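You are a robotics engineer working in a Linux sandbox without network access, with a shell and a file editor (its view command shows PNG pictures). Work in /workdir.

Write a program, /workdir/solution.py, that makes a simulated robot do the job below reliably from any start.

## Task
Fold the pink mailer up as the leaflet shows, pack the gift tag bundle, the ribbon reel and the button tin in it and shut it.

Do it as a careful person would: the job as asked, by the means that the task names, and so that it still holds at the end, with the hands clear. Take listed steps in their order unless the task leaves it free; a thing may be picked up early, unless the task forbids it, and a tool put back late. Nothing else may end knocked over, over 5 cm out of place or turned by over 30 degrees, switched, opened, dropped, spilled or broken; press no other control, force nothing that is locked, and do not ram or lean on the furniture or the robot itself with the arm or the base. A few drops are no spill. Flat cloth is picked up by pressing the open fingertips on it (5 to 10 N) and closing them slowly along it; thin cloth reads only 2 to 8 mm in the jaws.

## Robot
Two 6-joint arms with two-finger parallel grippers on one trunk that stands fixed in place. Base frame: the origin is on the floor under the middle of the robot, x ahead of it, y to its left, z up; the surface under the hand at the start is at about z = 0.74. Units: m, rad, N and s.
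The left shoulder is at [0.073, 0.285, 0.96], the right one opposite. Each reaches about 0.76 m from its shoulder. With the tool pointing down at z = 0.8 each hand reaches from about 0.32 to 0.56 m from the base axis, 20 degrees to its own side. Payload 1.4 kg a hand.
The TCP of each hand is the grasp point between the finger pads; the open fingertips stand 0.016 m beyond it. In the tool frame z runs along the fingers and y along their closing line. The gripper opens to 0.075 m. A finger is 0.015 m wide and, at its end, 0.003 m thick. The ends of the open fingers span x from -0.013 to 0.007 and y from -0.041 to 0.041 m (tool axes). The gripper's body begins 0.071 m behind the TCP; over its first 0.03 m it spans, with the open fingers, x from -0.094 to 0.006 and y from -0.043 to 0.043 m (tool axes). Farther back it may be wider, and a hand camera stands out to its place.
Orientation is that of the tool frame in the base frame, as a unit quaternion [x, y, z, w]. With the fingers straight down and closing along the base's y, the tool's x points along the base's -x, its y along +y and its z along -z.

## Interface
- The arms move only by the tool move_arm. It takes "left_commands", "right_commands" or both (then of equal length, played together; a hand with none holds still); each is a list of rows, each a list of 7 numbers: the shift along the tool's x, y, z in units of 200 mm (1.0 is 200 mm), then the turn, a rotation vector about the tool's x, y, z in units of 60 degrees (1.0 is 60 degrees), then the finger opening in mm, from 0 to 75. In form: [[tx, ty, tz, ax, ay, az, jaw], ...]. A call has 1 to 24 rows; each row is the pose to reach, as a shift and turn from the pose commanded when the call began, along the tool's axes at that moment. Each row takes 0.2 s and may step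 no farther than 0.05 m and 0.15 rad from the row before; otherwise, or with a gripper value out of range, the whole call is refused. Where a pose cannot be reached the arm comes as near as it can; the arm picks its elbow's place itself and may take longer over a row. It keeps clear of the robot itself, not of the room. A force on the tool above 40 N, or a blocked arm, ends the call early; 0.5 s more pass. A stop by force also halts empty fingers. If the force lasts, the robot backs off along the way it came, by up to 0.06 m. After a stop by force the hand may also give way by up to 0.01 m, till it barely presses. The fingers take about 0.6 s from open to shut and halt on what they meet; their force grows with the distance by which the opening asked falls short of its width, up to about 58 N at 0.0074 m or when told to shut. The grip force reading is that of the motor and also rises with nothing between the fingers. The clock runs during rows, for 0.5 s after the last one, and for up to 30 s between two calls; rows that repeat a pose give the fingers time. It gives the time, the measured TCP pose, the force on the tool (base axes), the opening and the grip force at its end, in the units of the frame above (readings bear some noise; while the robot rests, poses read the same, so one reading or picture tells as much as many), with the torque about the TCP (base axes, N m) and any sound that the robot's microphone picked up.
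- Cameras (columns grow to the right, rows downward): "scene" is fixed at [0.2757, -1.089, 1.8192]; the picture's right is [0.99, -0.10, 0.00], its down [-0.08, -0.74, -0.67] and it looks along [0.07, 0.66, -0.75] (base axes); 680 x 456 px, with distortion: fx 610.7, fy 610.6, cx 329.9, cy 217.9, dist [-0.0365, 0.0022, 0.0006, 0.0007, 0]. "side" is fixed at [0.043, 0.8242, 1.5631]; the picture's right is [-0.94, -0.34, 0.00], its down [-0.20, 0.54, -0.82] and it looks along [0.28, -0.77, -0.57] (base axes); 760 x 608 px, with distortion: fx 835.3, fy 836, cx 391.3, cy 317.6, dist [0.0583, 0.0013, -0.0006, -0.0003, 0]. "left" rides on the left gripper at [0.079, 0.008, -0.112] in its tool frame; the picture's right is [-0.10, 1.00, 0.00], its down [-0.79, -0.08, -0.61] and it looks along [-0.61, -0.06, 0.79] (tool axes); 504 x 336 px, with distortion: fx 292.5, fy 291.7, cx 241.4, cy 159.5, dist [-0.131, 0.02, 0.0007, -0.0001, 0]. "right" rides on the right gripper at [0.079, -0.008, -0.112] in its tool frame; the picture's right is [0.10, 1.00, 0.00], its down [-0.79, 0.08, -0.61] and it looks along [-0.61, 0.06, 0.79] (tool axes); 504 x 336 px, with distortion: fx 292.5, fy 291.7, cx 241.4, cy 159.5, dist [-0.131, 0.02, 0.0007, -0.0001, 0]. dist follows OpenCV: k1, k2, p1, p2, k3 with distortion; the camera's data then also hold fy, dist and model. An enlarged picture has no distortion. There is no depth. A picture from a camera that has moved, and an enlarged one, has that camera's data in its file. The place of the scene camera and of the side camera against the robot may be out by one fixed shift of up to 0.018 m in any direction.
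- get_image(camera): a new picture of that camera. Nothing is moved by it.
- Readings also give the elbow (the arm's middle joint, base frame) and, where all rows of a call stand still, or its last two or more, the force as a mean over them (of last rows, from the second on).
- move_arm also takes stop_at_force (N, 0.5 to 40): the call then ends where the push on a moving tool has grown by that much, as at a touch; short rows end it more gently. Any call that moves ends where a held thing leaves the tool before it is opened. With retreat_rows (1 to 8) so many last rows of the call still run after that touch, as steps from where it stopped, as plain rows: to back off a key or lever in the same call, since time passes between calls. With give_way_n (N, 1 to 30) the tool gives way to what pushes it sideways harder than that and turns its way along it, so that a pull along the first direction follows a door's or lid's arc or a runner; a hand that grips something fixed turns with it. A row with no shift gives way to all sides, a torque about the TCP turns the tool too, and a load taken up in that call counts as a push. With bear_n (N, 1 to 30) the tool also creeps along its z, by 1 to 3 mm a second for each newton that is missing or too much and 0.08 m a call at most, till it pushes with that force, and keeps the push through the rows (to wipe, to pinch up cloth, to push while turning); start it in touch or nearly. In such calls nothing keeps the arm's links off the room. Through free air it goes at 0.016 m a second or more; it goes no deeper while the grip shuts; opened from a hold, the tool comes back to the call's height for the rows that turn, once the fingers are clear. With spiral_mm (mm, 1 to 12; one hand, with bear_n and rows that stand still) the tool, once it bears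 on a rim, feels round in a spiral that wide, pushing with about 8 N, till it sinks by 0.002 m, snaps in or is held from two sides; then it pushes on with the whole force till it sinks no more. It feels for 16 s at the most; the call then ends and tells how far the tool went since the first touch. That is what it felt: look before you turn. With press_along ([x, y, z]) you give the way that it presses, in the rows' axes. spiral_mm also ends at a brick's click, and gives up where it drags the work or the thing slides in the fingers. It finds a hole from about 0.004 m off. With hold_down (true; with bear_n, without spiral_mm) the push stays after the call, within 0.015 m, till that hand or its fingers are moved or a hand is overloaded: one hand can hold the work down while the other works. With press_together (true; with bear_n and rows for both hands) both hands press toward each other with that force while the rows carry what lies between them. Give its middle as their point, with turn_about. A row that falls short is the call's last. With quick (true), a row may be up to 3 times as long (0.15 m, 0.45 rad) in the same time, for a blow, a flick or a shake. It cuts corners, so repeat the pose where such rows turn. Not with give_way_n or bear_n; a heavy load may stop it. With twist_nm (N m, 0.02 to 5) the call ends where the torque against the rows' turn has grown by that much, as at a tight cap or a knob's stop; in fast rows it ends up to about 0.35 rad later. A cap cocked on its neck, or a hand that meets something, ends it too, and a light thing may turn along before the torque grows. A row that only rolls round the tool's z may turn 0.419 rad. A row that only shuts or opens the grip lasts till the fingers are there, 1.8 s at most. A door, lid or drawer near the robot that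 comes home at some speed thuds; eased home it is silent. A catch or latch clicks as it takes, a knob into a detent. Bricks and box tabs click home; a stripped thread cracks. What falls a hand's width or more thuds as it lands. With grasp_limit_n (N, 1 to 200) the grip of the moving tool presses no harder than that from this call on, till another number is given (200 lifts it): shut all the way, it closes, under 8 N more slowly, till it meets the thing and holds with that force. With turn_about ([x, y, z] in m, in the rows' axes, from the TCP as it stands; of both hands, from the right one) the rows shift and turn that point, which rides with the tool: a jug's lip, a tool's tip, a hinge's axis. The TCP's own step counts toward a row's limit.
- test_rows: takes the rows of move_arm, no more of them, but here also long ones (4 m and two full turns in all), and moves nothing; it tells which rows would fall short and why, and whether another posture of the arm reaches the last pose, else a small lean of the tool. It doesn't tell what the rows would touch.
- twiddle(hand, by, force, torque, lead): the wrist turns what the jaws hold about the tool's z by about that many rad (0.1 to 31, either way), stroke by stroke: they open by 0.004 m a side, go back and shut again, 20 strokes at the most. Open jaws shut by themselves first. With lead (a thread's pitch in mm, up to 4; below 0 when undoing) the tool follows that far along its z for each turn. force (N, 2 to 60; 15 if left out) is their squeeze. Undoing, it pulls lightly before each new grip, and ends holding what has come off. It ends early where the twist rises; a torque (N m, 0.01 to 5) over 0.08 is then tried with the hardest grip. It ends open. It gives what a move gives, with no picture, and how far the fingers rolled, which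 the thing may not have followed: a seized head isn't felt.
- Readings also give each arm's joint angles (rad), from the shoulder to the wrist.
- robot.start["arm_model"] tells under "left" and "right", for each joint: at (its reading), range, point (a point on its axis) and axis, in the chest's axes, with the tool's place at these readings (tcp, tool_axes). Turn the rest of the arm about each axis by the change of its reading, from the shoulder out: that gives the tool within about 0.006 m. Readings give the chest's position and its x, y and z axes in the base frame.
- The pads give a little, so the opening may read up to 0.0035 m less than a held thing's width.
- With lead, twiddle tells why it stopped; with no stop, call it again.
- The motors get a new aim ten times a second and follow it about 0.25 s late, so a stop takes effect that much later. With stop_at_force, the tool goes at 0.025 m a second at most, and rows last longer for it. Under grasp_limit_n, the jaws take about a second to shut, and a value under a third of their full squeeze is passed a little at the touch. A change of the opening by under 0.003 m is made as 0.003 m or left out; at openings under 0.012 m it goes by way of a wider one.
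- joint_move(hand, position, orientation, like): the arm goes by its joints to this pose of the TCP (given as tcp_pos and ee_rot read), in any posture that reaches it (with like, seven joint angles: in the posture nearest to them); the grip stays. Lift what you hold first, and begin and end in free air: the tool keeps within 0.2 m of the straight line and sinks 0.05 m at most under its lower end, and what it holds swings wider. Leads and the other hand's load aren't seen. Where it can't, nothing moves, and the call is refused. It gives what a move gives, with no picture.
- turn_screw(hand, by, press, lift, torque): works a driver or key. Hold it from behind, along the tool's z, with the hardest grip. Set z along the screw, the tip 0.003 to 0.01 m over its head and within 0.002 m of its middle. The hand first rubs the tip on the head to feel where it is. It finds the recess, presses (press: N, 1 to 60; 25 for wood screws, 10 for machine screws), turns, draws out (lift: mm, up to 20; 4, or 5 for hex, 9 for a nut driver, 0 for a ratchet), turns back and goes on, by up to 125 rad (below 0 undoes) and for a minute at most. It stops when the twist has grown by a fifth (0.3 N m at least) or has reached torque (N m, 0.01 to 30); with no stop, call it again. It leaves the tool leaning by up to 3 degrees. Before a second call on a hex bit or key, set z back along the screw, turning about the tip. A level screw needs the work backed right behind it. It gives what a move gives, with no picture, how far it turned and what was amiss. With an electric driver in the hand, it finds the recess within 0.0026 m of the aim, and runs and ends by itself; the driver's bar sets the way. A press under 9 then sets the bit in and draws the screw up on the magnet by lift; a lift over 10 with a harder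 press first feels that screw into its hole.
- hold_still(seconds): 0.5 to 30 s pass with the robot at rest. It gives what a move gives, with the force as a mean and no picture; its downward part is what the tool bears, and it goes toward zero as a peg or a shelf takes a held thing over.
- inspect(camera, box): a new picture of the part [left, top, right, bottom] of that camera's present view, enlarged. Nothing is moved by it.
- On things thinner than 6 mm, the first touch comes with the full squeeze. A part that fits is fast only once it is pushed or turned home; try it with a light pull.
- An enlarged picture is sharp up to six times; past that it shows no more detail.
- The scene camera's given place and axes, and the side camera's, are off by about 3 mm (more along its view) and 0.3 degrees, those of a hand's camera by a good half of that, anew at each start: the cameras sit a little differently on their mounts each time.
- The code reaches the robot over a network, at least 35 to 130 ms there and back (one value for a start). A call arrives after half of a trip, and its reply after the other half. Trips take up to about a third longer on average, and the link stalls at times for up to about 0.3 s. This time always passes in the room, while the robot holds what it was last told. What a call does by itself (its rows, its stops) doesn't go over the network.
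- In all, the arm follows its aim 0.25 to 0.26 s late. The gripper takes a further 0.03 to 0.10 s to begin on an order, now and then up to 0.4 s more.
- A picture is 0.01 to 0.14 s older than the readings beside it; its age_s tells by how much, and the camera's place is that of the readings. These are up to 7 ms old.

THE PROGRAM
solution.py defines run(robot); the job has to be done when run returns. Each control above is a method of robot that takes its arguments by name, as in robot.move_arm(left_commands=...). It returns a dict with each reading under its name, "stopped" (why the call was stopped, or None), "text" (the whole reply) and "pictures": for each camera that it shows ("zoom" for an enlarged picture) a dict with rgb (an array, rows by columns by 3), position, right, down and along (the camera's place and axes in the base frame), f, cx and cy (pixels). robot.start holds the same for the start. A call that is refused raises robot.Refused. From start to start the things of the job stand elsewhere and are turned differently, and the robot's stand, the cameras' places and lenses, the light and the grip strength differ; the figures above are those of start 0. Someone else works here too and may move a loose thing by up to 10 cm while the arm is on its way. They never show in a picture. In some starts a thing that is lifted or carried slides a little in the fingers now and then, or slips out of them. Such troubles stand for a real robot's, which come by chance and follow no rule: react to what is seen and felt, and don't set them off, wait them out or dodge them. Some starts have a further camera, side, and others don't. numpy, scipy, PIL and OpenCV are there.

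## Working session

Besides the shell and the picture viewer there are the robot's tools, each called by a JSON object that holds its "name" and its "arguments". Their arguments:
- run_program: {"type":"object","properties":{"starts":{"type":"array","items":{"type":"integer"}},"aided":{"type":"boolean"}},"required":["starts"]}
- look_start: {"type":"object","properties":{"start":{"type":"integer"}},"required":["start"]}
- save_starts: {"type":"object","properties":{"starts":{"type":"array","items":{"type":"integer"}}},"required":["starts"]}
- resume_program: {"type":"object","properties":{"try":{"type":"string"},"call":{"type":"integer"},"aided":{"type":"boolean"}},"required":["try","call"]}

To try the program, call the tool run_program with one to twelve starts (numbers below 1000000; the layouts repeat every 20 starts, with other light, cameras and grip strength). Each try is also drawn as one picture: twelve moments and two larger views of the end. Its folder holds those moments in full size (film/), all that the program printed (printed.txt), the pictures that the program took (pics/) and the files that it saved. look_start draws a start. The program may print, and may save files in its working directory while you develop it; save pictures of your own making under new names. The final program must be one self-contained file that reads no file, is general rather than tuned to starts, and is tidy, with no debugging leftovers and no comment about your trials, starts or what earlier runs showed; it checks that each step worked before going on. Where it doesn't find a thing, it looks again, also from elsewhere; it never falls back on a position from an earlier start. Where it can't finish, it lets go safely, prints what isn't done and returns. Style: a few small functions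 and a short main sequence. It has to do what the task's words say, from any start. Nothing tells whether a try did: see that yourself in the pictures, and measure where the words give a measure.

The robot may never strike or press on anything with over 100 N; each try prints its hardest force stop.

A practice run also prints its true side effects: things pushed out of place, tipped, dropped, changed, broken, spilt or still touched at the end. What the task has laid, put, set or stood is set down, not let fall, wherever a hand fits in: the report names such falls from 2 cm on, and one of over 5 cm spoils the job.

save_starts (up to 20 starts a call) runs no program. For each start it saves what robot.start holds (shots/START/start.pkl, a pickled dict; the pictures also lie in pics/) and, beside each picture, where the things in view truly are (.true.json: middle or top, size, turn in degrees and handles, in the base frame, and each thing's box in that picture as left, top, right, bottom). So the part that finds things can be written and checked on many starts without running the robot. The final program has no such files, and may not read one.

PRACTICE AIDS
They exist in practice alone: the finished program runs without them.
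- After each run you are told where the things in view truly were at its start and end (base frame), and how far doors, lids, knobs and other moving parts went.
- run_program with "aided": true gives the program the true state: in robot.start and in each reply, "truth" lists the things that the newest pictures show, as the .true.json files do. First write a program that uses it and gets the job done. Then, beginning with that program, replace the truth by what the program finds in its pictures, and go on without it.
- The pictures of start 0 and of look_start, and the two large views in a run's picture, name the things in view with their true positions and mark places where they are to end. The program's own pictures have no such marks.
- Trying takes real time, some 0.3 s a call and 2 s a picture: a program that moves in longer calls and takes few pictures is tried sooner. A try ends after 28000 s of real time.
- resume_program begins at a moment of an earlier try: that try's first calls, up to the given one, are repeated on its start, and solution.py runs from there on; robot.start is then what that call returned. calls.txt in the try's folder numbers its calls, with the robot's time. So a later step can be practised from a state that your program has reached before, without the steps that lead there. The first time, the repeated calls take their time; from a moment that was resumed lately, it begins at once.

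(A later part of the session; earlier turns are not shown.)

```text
truly, parts that move: pink mailer right inner wall turns from 90 (shut) to 0 (open) degrees: 0 at the start, 0 to 109.6 on the way, 96.1 at the end; pink mailer right front ear turns from 90 (shut) to 0 (open) degrees: -0 at the start, -52.8 to 161.2 on the way, 89.4 at the end; pink mailer right wall top turns from 90 (shut) to 0 (open) degrees: -0 at the start, -0 to 91.2 on the way, 83.1 at the end; pink mailer right outer wall turns from 90 (shut) to 0 (open) degrees: -0 at the start, -0 to 90.6 on the way, 89.5 at the end; pink mailer left front ear turns from 90 (shut) to 0 (open) degrees: -0 at the start, -52.8 to 162.3 on the way, 89.4 at the end; pink mailer front wall turns from 90 (shut) to 0 (open) degrees: 0 at the start, 0 to 154.8 on the way, 89.1 at the end; pink mailer left outer wall turns from 90 (shut) to 0 (open) degrees: -0 at the start, -0 to 90.5 on the way, 89.5 at the end; pink mailer right back ear turns from 90 (shut) to 0 (open) degrees: 0 at the start, -20.7 to 158.2 on the way, 89.4 at the end
done

start 124: the program ran to its end; ended at 553 s after 387 calls; force stops 0; side effects: mailer front is still touched; picture: runs/084_start124/film.png
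truly, at the start (base frame, m): pink mailer middle [0.348, -0.109, 0.741], turned -94.0 degrees; gift tag bundle middle [0.567, 0.125, 0.748], turned 178.0 degrees; pink mailer inside top [0.352, -0.11, 0.743], turned -94.0 degrees; ribbon reel middle [0.42, -0.372, 0.748], turned -167.0 degrees; button tin middle [0.452, -0.49, 0.748], turned 101.0 degrees; pink mailer left front ear middle [0.28, 0.008, 0.741], turned to -0.0 degrees (shut 90.0, open 0.0); pink mailer right inner wall middle [0.335, -0.288, 0.741], turned to 0.0 degrees (shut 90.0, open 0.0); pink mailer right wall top middle [0.337, -0.259, 0.741], turned to -0.0 degrees (shut 90.0, open 0.0); pink mailer right outer wall middle [0.339, -0.229, 0.741], turned to -0.0 degrees (shut 90.0, open 0.0); pink mailer left outer wall middle [0.357, 0.01, 0.741], turned to -0.0 degrees (shut 90.0, open 0.0); pink mailer right front ear middle [0.263, -0.215, 0.741], turned to -0.0 degrees (shut 90.0, open 0.0); pink mailer left wall top middle [0.36, 0.04, 0.741], turned to -0.0 degrees (shut 90.0, open 0.0); pink mailer front wall middle [0.271, -0.103, 0.741], turned to 0.0 degrees (shut 90.0, open 0.0); pink mailer left inner wall middle [0.362, 0.069, 0.741], turned to -0.0 degrees (shut 90.0, open 0.0); pink mailer right back ear middle [0.416, -0.227, 0.741], turned to 0.0 degrees (shut 90.0, open 0.0); pink mailer left back ear middle [0.433, -0.003, 0.741], turned to 0.0 degrees (shut 90.0, open 0.0)
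truly, at the end (base frame, m): pink mailer middle [0.407, 0.003, 0.742], turned -90.0 degrees; gift tag bundle middle [0.469, 0.335, 0.748], turned 180.0 degrees; pink mailer inside top [0.411, 0.003, 0.744], turned -90.0 degrees; ribbon reel middle [0.42, -0.372, 0.748], turned -167.0 degrees; button tin middle [0.452, -0.49, 0.748], turned 101.0 degrees; pink mailer left front ear middle [0.378, 0.092, 0.767], turned to 91.9 degrees (shut 90.0, open 0.0); pink mailer front wall middle [0.355, 0.003, 0.768], turned to 90.2 degrees (shut 90.0, open 0.0); pink mailer left back ear middle [0.438, 0.093, 0.768], turned to 90.2 degrees (shut 90.0, open 0.0); pink mailer left outer wall middle [0.407, 0.123, 0.742], turned to 0.5 degrees (shut 90.0, open 0.0); pink mailer back wall middle [0.46, 0.003, 0.769], turned to 85.9 degrees (shut 90.0, open 0.0); pink mailer left wall top middle [0.408, 0.153, 0.742], turned to 0.8 degrees (shut 90.0, open 0.0); pink mailer right wall top middle [0.406, -0.123, 0.788], turned to 37.9 degrees (shut 90.0, open 0.0); pink mailer right inner wall middle [0.406, -0.098, 0.799], turned to 71.9 degrees (shut 90.0, open 0.0); pink mailer lid middle [0.465, 0.003, 0.845], turned to 0.8 degrees (shut 90.0, open 0.0); pink mailer left lid wing middle [0.468, 0.104, 0.845], turned to -6.7 degrees (shut 90.0, open 0.0); pink mailer right lid wing middle [0.464, -0.098, 0.846], turned to 1.4 degrees (shut 90.0, open 0.0)
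truly, parts that move: pink mailer left front ear turns from 90 (shut) to 0 (open) degrees: -0 at the start, -50.4 to 159.5 on the way, 91.9 at the end; pink mailer right inner wall turns from 90 (shut) to 0 (open) degrees: 0 at the start, 0 to 123.9 on the way, 71.9 at the end; pink mailer right wall top turns from 90 (shut) to 0 (open) degrees: -0 at the start, -0 to 71.1 on the way, 37.9 at the end; pink mailer right outer wall turns from 90 (shut) to 0 (open) degrees: -0 at the start, -0 to 90.6 on the way, 52 at the end; pink mailer left outer wall turns from 90 (shut) to 0 (open) degrees: -0 at the start, -0 to 3.6 on the way, 0.5 at the end; pink mailer right front ear turns from 90 (shut) to 0 (open) degrees: -0 at the start, -50.4 to 162.6 on the way, 89.3 at the end; pink mailer left wall top turns from 90 (shut) to 0 (open) degrees: -0 at the start, -0 to 1 on the way, 0.8 at the end; pink mailer front wall turns from 90 (shut) to 0 (open) degrees: 0 at the start, 0 to 154.1 on the way, 90.2 at the end
FAILED the right side wall does not lock @ fold_sides

start 126: the program ran to its end; ended at 827 s after 623 calls; force stops 1, the hardest at 40 N; side effects: none; picture: runs/084_start126/film.png
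truly, at the start (base frame, m): pink mailer middle [0.325, -0.115, 0.741], turned -77.0 degrees; gift tag bundle middle [0.388, 0.077, 0.748], turned 170.0 degrees; pink mailer inside top [0.328, -0.114, 0.743], turned -77.0 degrees; ribbon reel middle [0.343, -0.409, 0.748], turned 61.0 degrees; button tin middle [0.423, -0.36, 0.748], turned 21.0 degrees; pink mailer left outer wall middle [0.297, 0.002, 0.741], turned to -0.0 degrees (shut 90.0, open 0.0); pink mailer left front ear middle [0.225, -0.023, 0.741], turned to -0.0 degrees (shut 90.0, open 0.0); pink mailer left wall top middle [0.291, 0.031, 0.741], turned to -0.0 degrees (shut 90.0, open 0.0); pink mailer left inner wall middle [0.284, 0.059, 0.741], turned to -0.0 degrees (shut 90.0, open 0.0); pink mailer front wall middle [0.249, -0.132, 0.741], turned to 0.0 degrees (shut 90.0, open 0.0); pink mailer left back ear middle [0.374, 0.012, 0.741], turned to 0.0 degrees (shut 90.0, open 0.0); pink mailer back wall middle [0.401, -0.097, 0.741], turned to -0.0 degrees (shut 90.0, open 0.0); pink mailer right inner wall middle [0.365, -0.289, 0.741], turned to 0.0 degrees (shut 90.0, open 0.0); pink mailer right wall top middle [0.358, -0.261, 0.741], turned to -0.0 degrees (shut 90.0, open 0.0); pink mailer right front ear middle [0.275, -0.242, 0.741], turned to -0.0 degrees (shut 90.0, open 0.0); pink mailer left lid wing middle [0.453, 0.019, 0.741], turned to 0.0 degrees (shut 90.0, open 0.0)
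truly, at the end (base frame, m): pink mailer middle [0.437, -0.005, 0.741], turned -90.0 degrees; pink mailer left wall top middle [0.437, 0.085, 0.795], turned to 82.8 degrees (shut 90.0, open 0.0); pink mailer right wall top middle [0.437, -0.095, 0.795], turned to 80.1 degrees (shut 90.0, open 0.0); pink mailer left outer wall middle [0.437, 0.089, 0.768], turned to 89.5 degrees (shut 90.0, open 0.0); pink mailer right outer wall middle [0.437, -0.099, 0.768], turned to 89.6 degrees (shut 90.0, open 0.0); pink mailer left front ear middle [0.408, 0.085, 0.767], turned to 89.4 degrees (shut 90.0, open 0.0); pink mailer right front ear middle [0.408, -0.095, 0.767], turned to 89.4 degrees (shut 90.0, open 0.0); pink mailer right inner wall middle [0.437, -0.091, 0.77], turned to 99.0 degrees (shut 90.0, open 0.0); pink mailer left inner wall middle [0.437, 0.081, 0.77], turned to 96.4 degrees (shut 90.0, open 0.0); pink mailer left lid wing middle [0.438, 0.075, 0.773], turned to 96.8 degrees (shut 90.0, open 0.0); pink mailer right lid wing middle [0.438, -0.084, 0.773], turned to 97.8 degrees (shut 90.0, open 0.0); pink mailer lid middle [0.438, -0.005, 0.792], turned to 91.4 degrees (shut 90.0, open 0.0); pink mailer front wall middle [0.385, -0.005, 0.768], turned to 89.3 degrees (shut 90.0, open 0.0); pink mailer tuck flap middle [0.389, -0.005, 0.767], turned to 88.1 degrees (shut 90.0, open 0.0); pink mailer back wall middle [0.488, -0.005, 0.768], turned to 91.2 degrees (shut 90.0, open 0.0); mailer leaflet middle [0.703, -0.096, 0.873], turned -90.0 degrees
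truly, parts that move: pink mailer left outer wall turns from 90 (shut) to 0 (open) degrees: -0 at the start, -0.1 to 90.5 on the way, 89.5 at the end; pink mailer left front ear turns from 90 (shut) to 0 (open) degrees: -0 at the start, -50 to 159.2 on the way, 89.4 at the end; pink mailer left wall top turns from 90 (shut) to 0 (open) degrees: -0 at the start, -0 to 99.2 on the way, 82.8 at the end; pink mailer left inner wall turns from 90 (shut) to 0 (open) degrees: -0 at the start, -0 to 108.7 on the way, 96.4 at the end; pink mailer front wall turns from 90 (shut) to 0 (open) degrees: 0 at the start, 0 to 153.9 on the way, 89.3 at the end; pink mailer left back ear turns from 90 (shut) to 0 (open) degrees: 0 at the start, -35.1 to 156.4 on the way, 89.4 at the end; pink mailer back wall turns from 90 (shut) to 0 (open) degrees: -0 at the start, -0 to 149.4 on the way, 91.2 at the end; pink mailer right inner wall turns from 90 (shut) to 0 (open) degrees: 0 at the start, 0 to 109.9 on the way, 99 at the end
done

start 128: the program ran to its end; ended at 831 s after 679 calls; force stops 0; side effects: none; picture: runs/084_start128/film.png
truly, at the start (base frame, m): pink mailer middle [0.397, -0.025, 0.741], turned -80.0 degrees; gift tag bundle middle [0.633, 0.28, 0.748], turned -7.0 degrees; pink mailer inside top [0.401, -0.024, 0.743], turned -80.0 degrees; ribbon reel middle [0.592, -0.249, 0.748], turned -82.0 degrees; button tin middle [0.41, -0.328, 0.748], turned -14.0 degrees; cage door middle [0.433, -0.643, 0.8], turned -90.0 degrees; pink mailer left front ear middle [0.302, 0.072, 0.741], turned to -0.0 degrees (shut 90.0, open 0.0); cage side middle [0.493, -0.643, 0.8], turned -90.0 degrees; pink mailer front wall middle [0.32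, -0.039, 0.741], turned to 0.0 degrees (shut 90.0, open 0.0); pink mailer left outer wall middle [0.376, 0.093, 0.741], turned to -0.0 degrees (shut 90.0, open 0.0); pink mailer left wall top middle [0.37, 0.122, 0.741], turned to -0.0 degrees (shut 90.0, open 0.0); pink mailer left inner wall middle [0.365, 0.151, 0.741], turned to 0.0 degrees (shut 90.0, open 0.0); cage side middle [0.553, -0.643, 0.8], turned -90.0 degrees; slotted stand middle [0.523, -0.643, 0.749], turned -90.0 degrees; pink mailer left back ear middle [0.452, 0.099, 0.741], turned to 0.0 degrees (shut 90.0, open 0.0); pink mailer right front ear middle [0.341, -0.149, 0.741], turned to -0.0 degrees (shut 90.0, open 0.0)
truly, at the end (base frame, m): pink mailer left wall top middle [0.447, 0.092, 0.795], turned to 82.8 degrees (shut 90.0, open 0.0); pink mailer right wall top middle [0.451, -0.088, 0.794], turned to 93.7 degrees (shut 90.0, open 0.0); pink mailer right outer wall middle [0.451, -0.091, 0.768], turned to 89.5 degrees (shut 90.0, open 0.0); pink mailer left outer wall middle [0.447, 0.096, 0.768], turned to 89.5 degrees (shut 90.0, open 0.0); pink mailer left inner wall middle [0.447, 0.089, 0.77], turned to 96.4 degrees (shut 90.0, open 0.0); pink mailer right inner wall middle [0.451, -0.084, 0.768], turned to 85.5 degrees (shut 90.0, open 0.0); pink mailer right lid wing middle [0.451, -0.077, 0.774], turned to 97.7 degrees (shut 90.0, open 0.0); pink mailer left lid wing middle [0.447, 0.082, 0.774], turned to 97.1 degrees (shut 90.0, open 0.0); pink mailer lid middle [0.449, 0.002, 0.792], turned to 90.9 degrees (shut 90.0, open 0.0); pink mailer front wall middle [0.397, 0.001, 0.768], turned to 89.0 degrees (shut 90.0, open 0.0); pink mailer back wall middle [0.5, 0.004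, 0.768], turned to 91.4 degrees (shut 90.0, open 0.0); mailer leaflet middle [0.793, 0.039, 0.873], turned -93.0 degrees; tape dispenser middle [0.828, -0.32, 0.776], turned -76.0 degrees; cage door middle [0.433, -0.643, 0.8], turned -90.0 degrees; cage side middle [0.493, -0.643, 0.8], turned -90.0 degrees
truly, parts that move: pink mailer left front ear turns from 90 (shut) to 0 (open) degrees: -0 at the start, -49.7 to 160.6 on the way, 89.4 at the end; pink mailer front wall turns from 90 (shut) to 0 (open) degrees: 0 at the start, 0 to 153.8 on the way, 89 at the end; pink mailer left outer wall turns from 90 (shut) to 0 (open) degrees: -0 at the start, -0 to 90.5 on the way, 89.5 at the end; pink mailer left wall top turns from 90 (shut) to 0 (open) degrees: -0 at the start, -0 to 98.7 on the way, 82.8 at the end; pink mailer left inner wall turns from 90 (shut) to 0 (open) degrees: 0 at the start, 0 to 110.2 on the way, 96.4 at the end; pink mailer left back ear turns from 90 (shut) to 0 (open) degrees: 0 at the start, -35.4 to 156.4 on the way, 89.4 at the end; pink mailer right front ear turns from 90 (shut) to 0 (open) degrees: -0 at the start, -49.7 to 161.8 on the way, 89.4 at the end; pink mailer right inner wall turns from 90 (shut) to 0 (open) degrees: 0 at the start, -0.1 to 108.3 on the way, 85.5 at the end
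done

start 130: the program ran to its end; ended at 845 s after 643 calls; force stops 0; side effects: none; picture: runs/084_start130/film.png
truly, at the start (base frame, m): pink mailer middle [0.298, -0.041, 0.741], turned -98.0 degrees; gift tag bundle middle [0.481, 0.214, 0.748], turned -106.0 degrees; pink mailer inside top [0.302, -0.042, 0.743], turned -98.0 degrees; ribbon reel middle [0.518, -0.23, 0.748], turned 39.0 degrees; button tin middle [0.461, -0.326, 0.748], turned 74.0 degrees; pink mailer right inner wall middle [0.274, -0.219, 0.741], turned to 0.0 degrees (shut 90.0, open 0.0); pink mailer right wall top middle [0.278, -0.19, 0.741], turned to -0.0 degrees (shut 90.0, open 0.0); pink mailer right back ear middle [0.359, -0.163, 0.741], turned to 0.0 degrees (shut 90.0, open 0.0); pink mailer right outer wall middle [0.282, -0.16, 0.741], turned to -0.0 degrees (shut 90.0, open 0.0); pink mailer right lid wing middle [0.438, -0.162, 0.741], turned to 0.0 degrees (shut 90.0, open 0.0); pink mailer left outer wall middle [0.314, 0.078, 0.741], turned to -0.0 degrees (shut 90.0, open 0.0); pink mailer left front ear middle [0.237, 0.08, 0.741], turned to -0.0 degrees (shut 90.0, open 0.0); pink mailer right front ear middle [0.207, -0.142, 0.741], turned to -0.0 degrees (shut 90.0, open 0.0); pink mailer left wall top middle [0.318, 0.107, 0.741], turned to -0.0 degrees (shut 90.0, open 0.0); pink mailer front wall middle [0.221, -0.031, 0.741], turned to 0.0 degrees (shut 90.0, open 0.0); pink mailer left inner wall middle [0.322, 0.136, 0.741], turned to -0.0 degrees (shut 90.0, open 0.0)
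truly, at the end (base frame, m): pink mailer middle [0.44, -0.006, 0.741], turned -85.0 degrees; pink mailer right wall top middle [0.448, -0.095, 0.794], turned to 93.3 degrees (shut 90.0, open 0.0); pink mailer left wall top middle [0.432, 0.084, 0.795], turned to 83.2 degrees (shut 90.0, open 0.0); pink mailer right outer wall middle [0.448, -0.099, 0.768], turned to 89.5 degrees (shut 90.0, open 0.0); pink mailer left outer wall middle [0.432, 0.088, 0.768], turned to 89.5 degrees (shut 90.0, open 0.0); pink mailer right front ear middle [0.418, -0.098, 0.767], turned to 89.4 degrees (shut 90.0, open 0.0); pink mailer left front ear middle [0.403, 0.082, 0.767], turned to 89.4 degrees (shut 90.0, open 0.0); pink mailer left inner wall middle [0.432, 0.081, 0.77], turned to 96.0 degrees (shut 90.0, open 0.0); pink mailer right inner wall middle [0.447, -0.092, 0.768], turned to 85.9 degrees (shut 90.0, open 0.0); pink mailer right lid wing middle [0.447, -0.085, 0.774], turned to 97.7 degrees (shut 90.0, open 0.0); pink mailer left lid wing middle [0.433, 0.074, 0.774], turned to 97.8 degrees (shut 90.0, open 0.0); pink mailer lid middle [0.44, -0.006, 0.793], turned to 90.8 degrees (shut 90.0, open 0.0); pink mailer tuck flap middle [0.391, -0.01, 0.768], turned to 88.7 degrees (shut 90.0, open 0.0); pink mailer front wall middle [0.388, -0.01, 0.768], turned to 89.1 degrees (shut 90.0, open 0.0); pink mailer back wall middle [0.49, -0.001, 0.768], turned to 91.4 degrees (shut 90.0, open 0.0); tape dispenser middle [0.728, -0.32, 0.776], turned -76.0 degrees
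truly, parts that move: pink mailer right inner wall turns from 90 (shut) to 0 (open) degrees: 0 at the start, 0 to 109.7 on the way, 85.9 at the end; pink mailer right wall top turns from 90 (shut) to 0 (open) degrees: -0 at the start, -0 to 98.8 on the way, 93.3 at the end; pink mailer right back ear turns from 90 (shut) to 0 (open) degrees: 0 at the start, -21.3 to 164.4 on the way, 89.4 at the end; pink mailer right outer wall turns from 90 (shut) to 0 (open) degrees: -0 at the start, -0.2 to 90.6 on the way, 89.5 at the end; pink mailer right lid wing turns from 90 (shut) to 0 (open) degrees: 0 at the start, 0 to 172 on the way, 97.7 at the end; pink mailer left outer wall turns from 90 (shut) to 0 (open) degrees: -0 at the start, -0 to 90.5 on the way, 89.5 at the end; pink mailer left front ear turns from 90 (shut) to 0 (open) degrees: -0 at the start, -39.9 to 162.6 on the way, 89.4 at the end; pink mailer right front ear turns from 90 (shut) to 0 (open) degrees: -0 at the start, -39.9 to 161 on the way, 89.4 at the end
done

start 131: the program ran to its end; ended at 525 s after 352 calls; force stops 0; side effects: mailer front is still touched; picture: runs/084_start131/film.png
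truly, at the start (base frame, m): pink mailer middle [0.339, -0.037, 0.741], turned -82.0 degrees; gift tag bundle middle [0.522, 0.272, 0.748], turned -171.0 degrees; pink mailer inside top [0.343, -0.037, 0.743], turned -82.0 degrees; ribbon reel middle [0.521, -0.421, 0.748], turned 140.0 degrees; button tin middle [0.308, -0.31, 0.748], turned 10.0 degrees; pink mailer right inner wall middle [0.364, -0.214, 0.741], turned to 0.0 degrees (shut 90.0, open 0.0); pink mailer right wall top middle [0.36, -0.186, 0.741], turned to -0.0 degrees (shut 90.0, open 0.0); pink mailer right front ear middle [0.279, -0.159, 0.741], turned to -0.0 degrees (shut 90.0, open 0.0); pink mailer right outer wall middle [0.356, -0.156, 0.741], turned to -0.0 degrees (shut 90.0, open 0.0); pink mailer left front ear middle [0.247, 0.063, 0.741], turned to -0.0 degrees (shut 90.0, open 0.0); pink mailer right back ear middle [0.43, -0.137, 0.741], turned to 0.0 degrees (shut 90.0, open 0.0); pink mailer front wall middle [0.262, -0.048, 0.741], turned to 0.0 degrees (shut 90.0, open 0.0); pink mailer left outer wall middle [0.322, 0.082, 0.741], turned to -0.0 degrees (shut 90.0, open 0.0); pink mailer left wall top middle [0.317, 0.111, 0.741], turned to -0.0 degrees (shut 90.0, open 0.0); pink mailer left inner wall middle [0.313, 0.14, 0.741], turned to 0.0 degrees (shut 90.0, open 0.0); pink mailer left back ear middle [0.399, 0.085, 0.741], turned to 0.0 degrees (shut 90.0, open 0.0)
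truly, at the end (base frame, m): pink mailer middle [0.419, 0.004, 0.742], turned -90.0 degrees; gift tag bundle middle [0.478, 0.335, 0.748], turned -171.0 degrees; pink mailer inside top [0.423, 0.004, 0.744], turned -90.0 degrees; ribbon reel middle [0.521, -0.421, 0.748], turned 140.0 degrees; button tin middle [0.308, -0.31, 0.748], turned 10.0 degrees; pink mailer left front ear middle [0.39, 0.093, 0.766], turned to 92.6 degrees (shut 90.0, open 0.0); pink mailer front wall middle [0.368, 0.004, 0.768], turned to 90.4 degrees (shut 90.0, open 0.0); pink mailer left back ear middle [0.45, 0.095, 0.768], turned to 86.5 degrees (shut 90.0, open 0.0); pink mailer left outer wall middle [0.419, 0.124, 0.742], turned to 0.6 degrees (shut 90.0, open 0.0); pink mailer left wall top middle [0.419, 0.154, 0.742], turned to 0.6 degrees (shut 90.0, open 0.0); pink mailer back wall middle [0.473, 0.004, 0.769], turned to 86.1 degrees (shut 90.0, open 0.0); pink mailer right wall top middle [0.42, -0.122, 0.788], turned to 37.6 degrees (shut 90.0, open 0.0); pink mailer right inner wall middle [0.42, -0.098, 0.801], turned to 68.6 degrees (shut 90.0, open 0.0); pink mailer lid middle [0.477, 0.004, 0.845], turned to 0.7 degrees (shut 90.0, open 0.0); pink mailer left lid wing middle [0.481, 0.105, 0.845], turned to -11.2 degrees (shut 90.0, open 0.0); pink mailer right lid wing middle [0.477, -0.097, 0.846], turned to 1.4 degrees (shut 90.0, open 0.0)
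truly, parts that move: pink mailer right inner wall turns from 90 (shut) to 0 (open) degrees: 0 at the start, 0 to 121.7 on the way, 68.6 at the end; pink mailer right wall top turns from 90 (shut) to 0 (open) degrees: -0 at the start, -0 to 75.8 on the way, 37.6 at the end; pink mailer right front ear turns from 90 (shut) to 0 (open) degrees: -0 at the start, -49.3 to 161.9 on the way, 89.3 at the end; pink mailer right outer wall turns from 90 (shut) to 0 (open) degrees: -0 at the start, -0.1 to 90.6 on the way, 52 at the end; pink mailer left front ear turns from 90 (shut) to 0 (open) degrees: -0 at the start, -49.3 to 158.9 on the way, 92.6 at the end; pink mailer right back ear turns from 90 (shut) to 0 (open) degrees: 0 at the start, -23.6 to 157.7 on the way, 89.2 at the end; pink mailer front wall turns from 90 (shut) to 0 (open) degrees: 0 at the start, 0 to 153.7 on the way, 90.4 at the end; pink mailer left outer wall turns from 90 (shut) to 0 (open) degrees: -0 at the start, -0 to 6.9 on the way, 0.6 at the end
FAILED the right side wall does not lock @ fold_sides

start 133: the program ran to its end; ended at 963 s after 832 calls; force stops 0; side effects: none; picture: runs/084_start133/film.png
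truly, at the start (base frame, m): pink mailer middle [0.382, 0.0, 0.741], turned -118.0 degrees; gift tag bundle middle [0.508, 0.306, 0.748], turned 60.0 degrees; pink mailer inside top [0.386, -0.002, 0.743], turned -118.0 degrees; ribbon reel middle [0.377, -0.276, 0.748], turned -35.0 degrees; button tin middle [0.462, -0.257, 0.748], turned 83.0 degrees; pink mailer front wall middle [0.314, 0.037, 0.741], turned to 0.0 degrees (shut 90.0, open 0.0); pink mailer right inner wall middle [0.297, -0.158, 0.741], turned to 0.0 degrees (shut 90.0, open 0.0); pink mailer left front ear middle [0.368, 0.135, 0.741], turned to -0.0 degrees (shut 90.0, open 0.0); pink mailer right wall top middle [0.311, -0.132, 0.741], turned to 0.0 degrees (shut 90.0, open 0.0); pink mailer right back ear middle [0.397, -0.135, 0.741], turned to 0.0 degrees (shut 90.0, open 0.0); pink mailer right outer wall middle [0.325, -0.106, 0.741], turned to -0.0 degrees (shut 90.0, open 0.0); pink mailer left outer wall middle [0.439, 0.105, 0.741], turned to -0.0 degrees (shut 90.0, open 0.0); pink mailer left wall top middle [0.453, 0.132, 0.741], turned to -0.0 degrees (shut 90.0, open 0.0); pink mailer right lid wing middle [0.471, -0.163, 0.741], turned to 0.0 degrees (shut 90.0, open 0.0); pink mailer right front ear middle [0.262, -0.063, 0.741], turned to -0.0 degrees (shut 90.0, open 0.0); pink mailer left inner wall middle [0.467, 0.157, 0.741], turned to 0.0 degrees (shut 90.0, open 0.0)
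truly, at the end (base frame, m): pink mailer middle [0.551, 0.001, 0.741], turned -82.0 degrees; gift tag bundle middle [0.538, 0.001, 0.751], turned 1.0 degrees; pink mailer inside top [0.555, 0.002, 0.743], turned -82.0 degrees; ribbon reel middle [0.519, 0.053, 0.751], turned 71.0 degrees; button tin middle [0.533, -0.05, 0.751], turned 179.0 degrees; pink mailer left lid wing middle [0.538, 0.082, 0.809], turned to 89.7 degrees (shut 90.0, open 0.0); pink mailer left wall top middle [0.538, 0.09, 0.794], turned to 92.4 degrees (shut 90.0, open 0.0); pink mailer left outer wall middle [0.538, 0.094, 0.768], turned to 89.5 degrees (shut 90.0, open 0.0); pink mailer right front ear middle [0.536, -0.092, 0.766], turned to 89.4 degrees (shut 90.0, open 0.0); pink mailer right wall top middle [0.564, -0.088, 0.795], turned to 90.0 degrees (shut 90.0, open 0.0); pink mailer right lid wing middle [0.561, -0.077, 0.809], turned to 101.2 degrees (shut 90.0, open 0.0); pink mailer left inner wall middle [0.539, 0.087, 0.769], turned to 86.9 degrees (shut 90.0, open 0.0); pink mailer right outer wall middle [0.565, -0.092, 0.768], turned to 89.5 degrees (shut 90.0, open 0.0); pink mailer right inner wall middle [0.564, -0.084, 0.769], turned to 89.2 degrees (shut 90.0, open 0.0); pink mailer tuck flap middle [0.5, -0.006, 0.845], turned to 55.4 degrees (shut 90.0, open 0.0); pink mailer lid middle [0.561, 0.002, 0.824], turned to 52.8 degrees (shut 90.0, open 0.0)
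truly, parts that move: pink mailer front wall turns from 90 (shut) to 0 (open) degrees: 0 at the start, 0 to 154.3 on the way, 90.8 at the end; pink mailer right inner wall turns from 90 (shut) to 0 (open) degrees: 0 at the start, 0 to 108.5 on the way, 89.2 at the end; pink mailer left front ear turns from 90 (shut) to 0 (open) degrees: -0 at the start, -51.3 to 159.7 on the way, 89.4 at the end; pink mailer right wall top turns from 90 (shut) to 0 (open) degrees: 0 at the start, 0 to 98.8 on the way, 90 at the end; pink mailer right back ear turns from 90 (shut) to 0 (open) degrees: 0 at the start, -23.1 to 156.2 on the way, 89.4 at the end; pink mailer right outer wall turns from 90 (shut) to 0 (open) degrees: -0 at the start, -0.1 to 90.5 on the way, 89.5 at the end; pink mailer left outer wall turns from 90 (shut) to 0 (open) degrees: -0 at the start, -0 to 90.5 on the way, 89.5 at the end; pink mailer left wall top turns from 90 (shut) to 0 (open) degrees: -0 at the start, -0 to 99.2 on the way, 92.4 at the end
FAILED the lid does not stay shut @ shut/shut

start 135: the program ran to its end; ended at 841 s after 658 calls; force stops 0; side effects: none; picture: runs/084_start135/film.png
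truly, at the start (base frame, m): pink mailer middle [0.335, 0.102, 0.741], turned -80.0 degrees; gift tag bundle middle [0.433, 0.305, 0.748], turned 99.0 degrees; pink mailer inside top [0.339, 0.102, 0.743], turned -80.0 degrees; ribbon reel middle [0.457, -0.144, 0.748], turned 95.0 degrees; button tin middle [0.476, -0.279, 0.748], turned 139.0 degrees; pink mailer left outer wall middle [0.314, 0.22, 0.741], turned to -0.0 degrees (shut 90.0, open 0.0); pink mailer right inner wall middle [0.367, -0.074, 0.741], turned to 0.0 degrees (shut 90.0, open 0.0); pink mailer left back ear middle [0.391, 0.226, 0.741], turned to 0.0 degrees (shut 90.0, open 0.0); pink mailer left wall top middle [0.309, 0.249, 0.741], turned to 0.0 degrees (shut 90.0, open 0.0); pink mailer right wall top middle [0.361, -0.046, 0.741], turned to -0.0 degrees (shut 90.0, open 0.0); pink mailer right outer wall middle [0.356, -0.016, 0.741], turned to -0.0 degrees (shut 90.0, open 0.0); pink mailer left inner wall middle [0.304, 0.278, 0.741], turned to 0.0 degrees (shut 90.0, open 0.0); pink mailer right front ear middle [0.279, -0.022, 0.741], turned to -0.0 degrees (shut 90.0, open 0.0); pink mailer left front ear middle [0.24, 0.199, 0.741], turned to -0.0 degrees (shut 90.0, open 0.0); pink mailer back wall middle [0.412, 0.115, 0.741], turned to -0.0 degrees (shut 90.0, open 0.0); pink mailer left lid wing middle [0.47, 0.228, 0.741], turned to 0.0 degrees (shut 90.0, open 0.0)
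truly, at the end (base frame, m): pink mailer middle [0.445, -0.001, 0.741], turned -88.0 degrees; pink mailer left wall top middle [0.442, 0.089, 0.795], turned to 81.5 degrees (shut 90.0, open 0.0); pink mailer right wall top middle [0.447, -0.091, 0.795], turned to 82.2 degrees (shut 90.0, open 0.0); pink mailer left outer wall middle [0.442, 0.092, 0.768], turned to 89.5 degrees (shut 90.0, open 0.0); pink mailer left front ear middle [0.413, 0.088, 0.767], turned to 89.4 degrees (shut 90.0, open 0.0); pink mailer right outer wall middle [0.447, -0.095, 0.768], turned to 89.5 degrees (shut 90.0, open 0.0); pink mailer left inner wall middle [0.442, 0.085, 0.77], turned to 97.7 degrees (shut 90.0, open 0.0); pink mailer right inner wall middle [0.447, -0.087, 0.77], turned to 96.9 degrees (shut 90.0, open 0.0); pink mailer left lid wing middle [0.443, 0.079, 0.773], turned to 97.3 degrees (shut 90.0, open 0.0); pink mailer right lid wing middle [0.448, -0.08, 0.773], turned to 97.8 degrees (shut 90.0, open 0.0); pink mailer lid middle [0.445, -0.001, 0.792], turned to 91.2 degrees (shut 90.0, open 0.0); pink mailer front wall middle [0.393, -0.002, 0.768], turned to 89.1 degrees (shut 90.0, open 0.0); pink mailer tuck flap middle [0.396, -0.002, 0.767], turned to 88.3 degrees (shut 90.0, open 0.0); pink mailer back wall middle [0.496, 0.0, 0.768], turned to 91.3 degrees (shut 90.0, open 0.0); mailer leaflet middle [0.734, 0.121, 0.873], turned -89.0 degrees; tape dispenser middle [0.778, -0.32, 0.776], turned -76.0 degrees
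truly, parts that move: pink mailer left outer wall turns from 90 (shut) to 0 (open) degrees: -0 at the start, -0 to 90.5 on the way, 89.5 at the end; pink mailer right inner wall turns from 90 (shut) to 0 (open) degrees: 0 at the start, 0 to 108.6 on the way, 96.9 at the end; pink mailer left back ear turns from 90 (shut) to 0 (open) degrees: 0 at the start, -34.7 to 148.9 on the way, 89.4 at the end; pink mailer left wall top turns from 90 (shut) to 0 (open) degrees: 0 at the start, 0 to 99.2 on the way, 81.5 at the end; pink mailer right wall top turns from 90 (shut) to 0 (open) degrees: -0 at the start, -0 to 98.7 on the way, 82.2 at the end; pink mailer right outer wall turns from 90 (shut) to 0 (open) degrees: -0 at the start, -0 to 90.5 on the way, 89.5 at the end; pink mailer left inner wall turns from 90 (shut) to 0 (open) degrees: 0 at the start, 0 to 108.4 on the way, 97.7 at the end; pink mailer right front ear turns from 90 (shut) to 0 (open) degrees: -0 at the start, -49.6 to 156.4 on the way, 89.4 at the end
done

start 136: the program ran to its end; ended at 760 s after 616 calls; force stops 0; side effects: none; picture: runs/084_start136/film.png
truly, at the start (base frame, m): pink mailer middle [0.388, -0.094, 0.741], turned -91.0 degrees; gift tag bundle middle [0.528, 0.182, 0.748], turned -65.0 degrees; pink mailer inside top [0.392, -0.094, 0.743], turned -91.0 degrees; ribbon reel middle [0.42, -0.431, 0.748], turned 16.0 degrees; button tin middle [0.571, -0.375, 0.748], turned -22.0 degrees; pink mailer left front ear middle [0.315, 0.02, 0.741], turned to -0.0 degrees (shut 90.0, open 0.0); pink mailer left wall top middle [0.392, 0.056, 0.741], turned to -0.0 degrees (shut 90.0, open 0.0); pink mailer left outer wall middle [0.392, 0.026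, 0.741], turned to -0.0 degrees (shut 90.0, open 0.0); pink mailer left inner wall middle [0.393, 0.085, 0.741], turned to -0.0 degrees (shut 90.0, open 0.0); pink mailer front wall middle [0.311, -0.092, 0.741], turned to 0.0 degrees (shut 90.0, open 0.0); pink mailer right front ear middle [0.309, -0.204, 0.741], turned to -0.0 degrees (shut 90.0, open 0.0); pink mailer right inner wall middle [0.384, -0.273, 0.741], turned to 0.0 degrees (shut 90.0, open 0.0); pink mailer left back ear middle [0.468, 0.016, 0.741], turned to 0.0 degrees (shut 90.0, open 0.0); pink mailer right wall top middle [0.385, -0.244, 0.741], turned to -0.0 degrees (shut 90.0, open 0.0); pink mailer right outer wall middle [0.385, -0.214, 0.741], turned to -0.0 degrees (shut 90.0, open 0.0); pink mailer back wall middle [0.467, -0.096, 0.741], turned to -0.0 degrees (shut 90.0, open 0.0)
truly, at the end (base frame, m): pink mailer middle [0.432, -0.002, 0.741], turned -89.0 degrees; pink mailer left wall top middle [0.43, 0.089, 0.795], turned to 82.0 degrees (shut 90.0, open 0.0); pink mailer right wall top middle [0.433, -0.092, 0.794], turned to 91.7 degrees (shut 90.0, open 0.0); pink mailer left outer wall middle [0.43, 0.092, 0.768], turned to 89.5 degrees (shut 90.0, open 0.0); pink mailer right outer wall middle [0.433, -0.095, 0.768], turned to 89.5 degrees (shut 90.0, open 0.0); pink mailer left front ear middle [0.4, 0.088, 0.767], turned to 89.4 degrees (shut 90.0, open 0.0); pink mailer right front ear middle [0.404, -0.092, 0.767], turned to 89.4 degrees (shut 90.0, open 0.0); pink mailer left inner wall middle [0.43, 0.085, 0.77], turned to 97.1 degrees (shut 90.0, open 0.0); pink mailer right inner wall middle [0.433, -0.088, 0.769], turned to 87.5 degrees (shut 90.0, open 0.0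); pink mailer left lid wing middle [0.431, 0.078, 0.773], turned to 97.4 degrees (shut 90.0, open 0.0); pink mailer right lid wing middle [0.434, -0.081, 0.773], turned to 97.5 degrees (shut 90.0, open 0.0); pink mailer lid middle [0.432, -0.002, 0.792], turned to 91.3 degrees (shut 90.0, open 0.0); pink mailer front wall middle [0.38, -0.003, 0.768], turned to 89.1 degrees (shut 90.0, open 0.0); pink mailer back wall middle [0.483, -0.001, 0.768], turned to 91.3 degrees (shut 90.0, open 0.0); mailer leaflet middle [0.742, -0.104, 0.873], turned -93.0 degrees; ball of twine middle [0.763, 0.305, 0.775], turned -90.0 degrees
truly, parts that move: pink mailer left front ear turns from 90 (shut) to 0 (open) degrees: -0 at the start, -51.5 to 159.6 on the way, 89.4 at the end; pink mailer left wall top turns from 90 (shut) to 0 (open) degrees: -0 at the start, -1.2 to 99.3 on the way, 82 at the end; pink mailer left outer wall turns from 90 (shut) to 0 (open) degrees: -0 at the start, -0.1 to 90.5 on the way, 89.5 at the end; pink mailer left inner wall turns from 90 (shut) to 0 (open) degrees: -0 at the start, -1 to 110.2 on the way, 97.1 at the end; pink mailer front wall turns from 90 (shut) to 0 (open) degrees: 0 at the start, 0 to 154.4 on the way, 89.1 at the end; pink mailer right front ear turns from 90 (shut) to 0 (open) degrees: -0 at the start, -51.5 to 162.9 on the way, 89.4 at the end; pink mailer right inner wall turns from 90 (shut) to 0 (open) degrees: 0 at the start, 0 to 109.7 on the way, 87.5 at the end; pink mailer left back ear turns from 90 (shut) to 0 (open) degrees: 0 at the start, -36.2 to 152.6 on the way, 89.4 at the end
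done

start 138: the program ran to its end; ended at 251 s after 195 calls; force stops 0; side effects: none; picture: runs/084_start138/film.png
truly, at the start (base frame, m): pink mailer middle [0.274, 0.033, 0.741], turned -74.0 degrees; gift tag bundle middle [0.354, 0.294, 0.748], turned 140.0 degrees; pink mailer inside top [0.278, 0.034, 0.743], turned -74.0 degrees; ribbon reel middle [0.241, -0.234, 0.748], turned 152.0 degrees; button tin middle [0.258, -0.353, 0.748], turned 28.0 degrees; pink mailer left outer wall middle [0.241, 0.149, 0.741], turned to -0.0 degrees (shut 90.0, open 0.0); pink mailer right inner wall middle [0.325, -0.138, 0.741], turned to 0.0 degrees (shut 90.0, open 0.0); pink mailer front wall middle [0.2, 0.012, 0.741], turned to 0.0 degrees (shut 90.0, open 0.0); pink mailer back wall middle [0.349, 0.055, 0.741], turned to -0.0 degrees (shut 90.0, open 0.0); pink mailer left front ear middle [0.169, 0.12, 0.741], turned to -0.0 degrees (shut 90.0, open 0.0); pink mailer left back ear middle [0.316, 0.163, 0.741], turned to 0.0 degrees (shut 90.0, open 0.0); pink mailer left wall top middle [0.232, 0.177, 0.741], turned to -0.0 degrees (shut 90.0, open 0.0); pink mailer right wall top middle [0.316, -0.11, 0.741], turned to -0.0 degrees (shut 90.0, open 0.0); pink mailer left inner wall middle [0.224, 0.205, 0.741], turned to -0.0 degrees (shut 90.0, open 0.0); pink mailer right outer wall middle [0.308, -0.082, 0.741], turned to -0.0 degrees (shut 90.0, open 0.0); pink mailer right front ear middle [0.232, -0.096, 0.741], turned to -0.0 degrees (shut 90.0, open 0.0)
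truly, at the end (base frame, m): pink mailer middle [0.311, -0.004, 0.743], turned -41.0 degrees; gift tag bundle middle [0.367, 0.327, 0.748], turned 140.0 degrees; pink mailer inside top [0.313, -0.001, 0.744], turned -41.0 degrees; ribbon reel middle [0.367, -0.33, 0.748], turned 153.0 degrees; button tin middle [0.258, -0.353, 0.748], turned 28.0 degrees; pink mailer left back ear middle [0.275, 0.127, 0.742], turned to 0.3 degrees (shut 90.0, open 0.0); pink mailer right inner wall middle [0.447, -0.12, 0.744], turned to -0.0 degrees (shut 90.0, open 0.0); pink mailer right wall top middle [0.425, -0.101, 0.743], turned to 0.5 degrees (shut 90.0, open 0.0); pink mailer left outer wall middle [0.219, 0.074, 0.743], turned to 0.4 degrees (shut 90.0, open 0.0); pink mailer left lid wing middle [0.335, 0.18, 0.742], turned to 0.4 degrees (shut 90.0, open 0.0); pink mailer left wall top middle [0.197, 0.094, 0.743], turned to 0.5 degrees (shut 90.0, open 0.0); pink mailer right outer wall middle [0.402, -0.082, 0.743], turned to 0.4 degrees (shut 90.0, open 0.0); pink mailer back wall middle [0.361, 0.056, 0.742], turned to 1.4 degrees (shut 90.0, open 0.0); pink mailer right front ear middle [0.347, -0.135, 0.749], turned to 0.0 degrees (shut 90.0, open 0.0); pink mailer left inner wall middle [0.175, 0.112, 0.744], turned to -0.0 degrees (shut 90.0, open 0.0); pink mailer lid middle [0.411, 0.114, 0.742], turned to 0.4 degrees (shut 90.0, open 0.0)
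truly, parts that move: pink mailer left outer wall turns from 90 (shut) to 0 (open) degrees: -0 at the start, -0 to 0.5 on the way, 0.4 at the end; pink mailer right inner wall turns from 90 (shut) to 0 (open) degrees: 0 at the start, 0 to 0 on the way, -0 at the end; pink mailer front wall turns from 90 (shut) to 0 (open) degrees: 0 at the start, 0 to 10.8 on the way, 10.8 at the end; pink mailer back wall turns from 90 (shut) to 0 (open) degrees: -0 at the start, -0 to 1.4 on the way, 1.4 at the end; pink mailer left front ear turns from 90 (shut) to 0 (open) degrees: -0 at the start, -0 to 0.2 on the way, 0.2 at the end; pink mailer left back ear turns from 90 (shut) to 0 (open) degrees: 0 at the start, 0 to 0.3 on the way, 0.3 at the end; pink mailer left wall top turns from 90 (shut) to 0 (open) degrees: -0 at the start, -0 to 0.7 on the way, 0.5 at the end; pink mailer right wall top turns from 90 (shut) to 0 (open) degrees: -0 at the start, -0 to 0.7 on the way, 0.5 at the end
FAILED the back crease does not give @ fold_walls
```

```bash
cd /workdir/runs; for d in 084_*; do echo "== $d $(grep -h PITCH $d/log.txt | cut -c6-)"; awk '/fold the side walls/{f=1} /pack the things/{f=0} f' $d/log.txt | grep -E "snap|look (right_back|fold_side)|click|STOP" | sed -E 's/ \([^)]*\)( moved\([^)]*\))?( err\([^)]*\))?//; s/.*HEARD.*click.*/CLICK/; s/snap //; s/look //; s/\/look//; s/^ *[0-9]+ //; s/get_under back=([0-9]+) o=[-0-9nan]+ base=([-0-9nan]+)/gu \1,\2/; s/roll back=([0-9nan]+) oR=([-0-9nan]+) tR=([-0-9nan]+) iR=([-0-9nan]+)/R \1,\2,\3,\4/; s/get_under back=([0-9nan]+) o[RL]=[-0-9nan]+ base=([-0-9nan]+)/gu \1,\2/; s/roll back=([0-9nan]+) oL=([-0-9nan]+) tL=([-0-9nan]+) iL=([-0-9nan]+)/L \1,\2,\3,\4/' | tr '\n' '|' | cut -c1-900; echo; done
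```

```text
== 084_start120 PITCH False
right_back back=89/90 feR=101/95|gu 89,5|gu 89,5|gu 89,0|R 88,90,99,28|STOP lock_tab/roll stopped in row 6: the held thing left the tool;|R 88,90,71,108|R 88,90,71,108|CLICK|fold_side back=88/89 oR=90/? tR=87/? iR=89/91|gu 89,4|gu 89,4|gu 89,0|L nan,90,99,31|STOP lock_tab/roll stopped in row 6: the held thing left the tool; |L nan,90,68,112|L nan,90,68,111|CLICK|fold_side back=89/89 oL=89/? tL=74/91 iL=88/88|

== 084_start121 PITCH True
right_back back=89/90 feR=97/91|gu 84,22|gu 84,22|gu 83,0|R 84,89,91,43|STOP lock_tab/roll stopped in row 6: the held thing left the tool;|R 84,90,69,110|R 84,90,69,110|CLICK|fold_side back=88/88 oR=88/? tR=84/80 iR=89/100|gu 89,21|gu 89,21|gu 89,1|L nan,90,99,28|STOP lock_tab/roll stopped in row 6: the held thing left the tool; |L nan,90,70,110|L nan,90,70,110|CLICK|fold_side back=89/89 oL=89/? tL=79/? iL=88/98 tR=90/79 iR=90/100|

== 084_start123 PITCH True
right_back back=88/89 feR=101/94|gu 84,20|gu 84,20|gu 83,0|R 84,89,91,43|STOP lock_tab/roll stopped in row 6: the held thing left the tool;|R 84,90,70,110|R 84,90,70,110|R 84,90,79,101|CLICK|fold_side back=87/88 oR=89/? tR=84/84 iR=89/96|gu 89,21|gu 89,21|gu 89,0|L 89,90,99,30|STOP lock_tab/roll stopped in row 6: the held thing left the tool; |L 89,90,70,109|L 89,90,70,109|CLICK|fold_side back=89/89 oL=93/? tL=81/82 iL=88/97 tR=90/83|

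== 084_start124 PITCH False
right_back back=89/90|gu 88,6|gu 88,6|gu 88,0|R 88,89,71,68|R 87,90,68,111|R 86,90,63,117|R 86,90,62,117|fold_side back=84/84 oR=52/? tR=49/38 iR=59/70|right_back back=89/90 tR=49/38 iR=60/70|R 89,84,49,88|R 88,90,54,123|R 87,90,56,122|R 87,90,60,119|fold_side back=85/85 oR=51/? tR=49/38 iR=61/72|right_back back=89/90 tR=49/38 iR=61/72|R 89,84,46,92|R 89,90,58,120|R 88,90,58,120|R 87,90,59,120|fold_side back=85/86 oR=52/? tR=44/38 iR=66/72|

== 084_start126 PITCH True
right_back back=89/89|gu 84,21|gu 84,21|gu 83,0|R 84,90,91,42|R 85,90,70,110|R 85,90,79,101|CLICK|fold_side back=89/88 oR=89/? tR=88/? iR=90/?|gu 89,21|gu 89,21|gu 89,0|L nan,90,99,27|STOP lock_tab/roll stopped in row 6: the held thing left the tool; |L nan,90,70,108|L nan,90,70,108|CLICK|fold_side back=89/89 oL=89/? tL=82/? iL=89/? tR=90/80 iR=90/99|

== 084_start128 PITCH False
right_back back=89/89 feR=88/95|gu 88,5|gu 88,5|gu 88,0|R 88,90,99,33|R 88,90,71,108|CLICK|fold_side back=88/88 oR=87/90 tR=87/95 iR=90/84|gu 89,4|gu 89,4|gu 89,0|L nan,90,99,28|STOP lock_tab/roll stopped in row 6: the held thing left the tool; |L nan,90,69,110|L nan,90,69,110|CLICK|fold_side back=89/89 oL=89/90 tL=84/83 iL=89/96|

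== 084_start130 PITCH False
right_back back=89/90|gu 89,5|gu 88,5|gu 88,0|R 88,90,99,30|STOP lock_tab/roll stopped in row 6: the held thing left the tool;|R 88,90,70,110|R 88,90,70,110|CLICK|fold_side back=88/89 oR=89/? tR=91/? iR=92/85|gu 89,4|gu 89,4|gu 89,0|L nan,90,99,29|STOP lock_tab/roll stopped in row 6: the held thing left the tool; |L nan,90,70,108|L nan,90,70,108|CLICK|fold_side back=89/89 oL=89/? tL=86/? iL=89/?|

== 084_start131 PITCH False
right_back back=90/90|gu 90,4|gu 90,4|gu 89,0|R 89,86,76,66|R nan,90,58,121|R 87,90,62,118|R 87,90,60,116|fold_side back=85/85 oR=51/? tR=45/38 iR=60/67|right_back back=90/90 tR=45/38 iR=60/67|R 89,85,50,89|R 89,90,63,114|R 89,90,59,118|R 88,90,60,119|fold_side back=86/86 oR=51/? tR=44/38 iR=61/68|right_back back=90/90 tR=44/38 iR=61/68|R 89,84,49,90|R 89,90,57,121|R 88,90,61,118|R 88,90,60,119|fold_side back=86/86 oR=51/? tR=43/38 iR=63/69|

== 084_start133 PITCH False
right_back back=90/90 feL=103/93|gu 89,5|gu 89,4|gu 89,0|R 88,90,99,29|STOP lock_tab/roll stopped in row 6: the held thing left the tool;|R 88,90,71,108|R 88,90,71,108|CLICK|fold_side back=88/89 feL=103/93 oR=89/? tR=84/? iR=89/87|gu 89,5|gu 89,5|gu 89,0|L nan,90,99,27|STOP lock_tab/roll stopped in row 6: the held thing left the tool; |L nan,90,70,109|L nan,90,70,109|CLICK|fold_side back=89/89 oL=89/? tL=79/95 iL=88/84|

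== 084_start135 PITCH False
right_back back=89/90|gu 89,5|gu 88,5|gu 88,0|R 87,90,99,30|STOP lock_tab/roll stopped in row 6: the held thing left the tool;|R 87,90,71,109|R 87,90,71,109|CLICK|fold_side back=88/89 oR=89/? tR=83/82 iR=89/97|gu 89,5|gu 89,5|gu 89,0|L nan,90,99,29|STOP lock_tab/roll stopped in row 6: the held thing left the tool; |L nan,90,70,108|L nan,90,70,108|CLICK|fold_side back=89/89 oL=89/? tL=83/81 iL=89/98 tR=90/82 iR=90/97|

== 084_start136 PITCH True
right_back back=89/89|gu 84,21|gu 84,21|gu 83,0|R 84,90,91,39|STOP lock_tab/roll stopped in row 6: the held thing left the tool;|R 85,90,70,110|R 85,90,70,110|CLICK|fold_side back=88/88 oR=88/? tR=88/93 iR=90/86|gu 89,20|gu 89,21|gu 89,0|L nan,90,99,31|STOP lock_tab/roll stopped in row 6: the held thing left the tool; |L nan,90,69,110|L nan,90,69,110|CLICK|fold_side back=89/89 oL=89/? tL=79/82 iL=88/97|

== 084_start138 PITCH False
```

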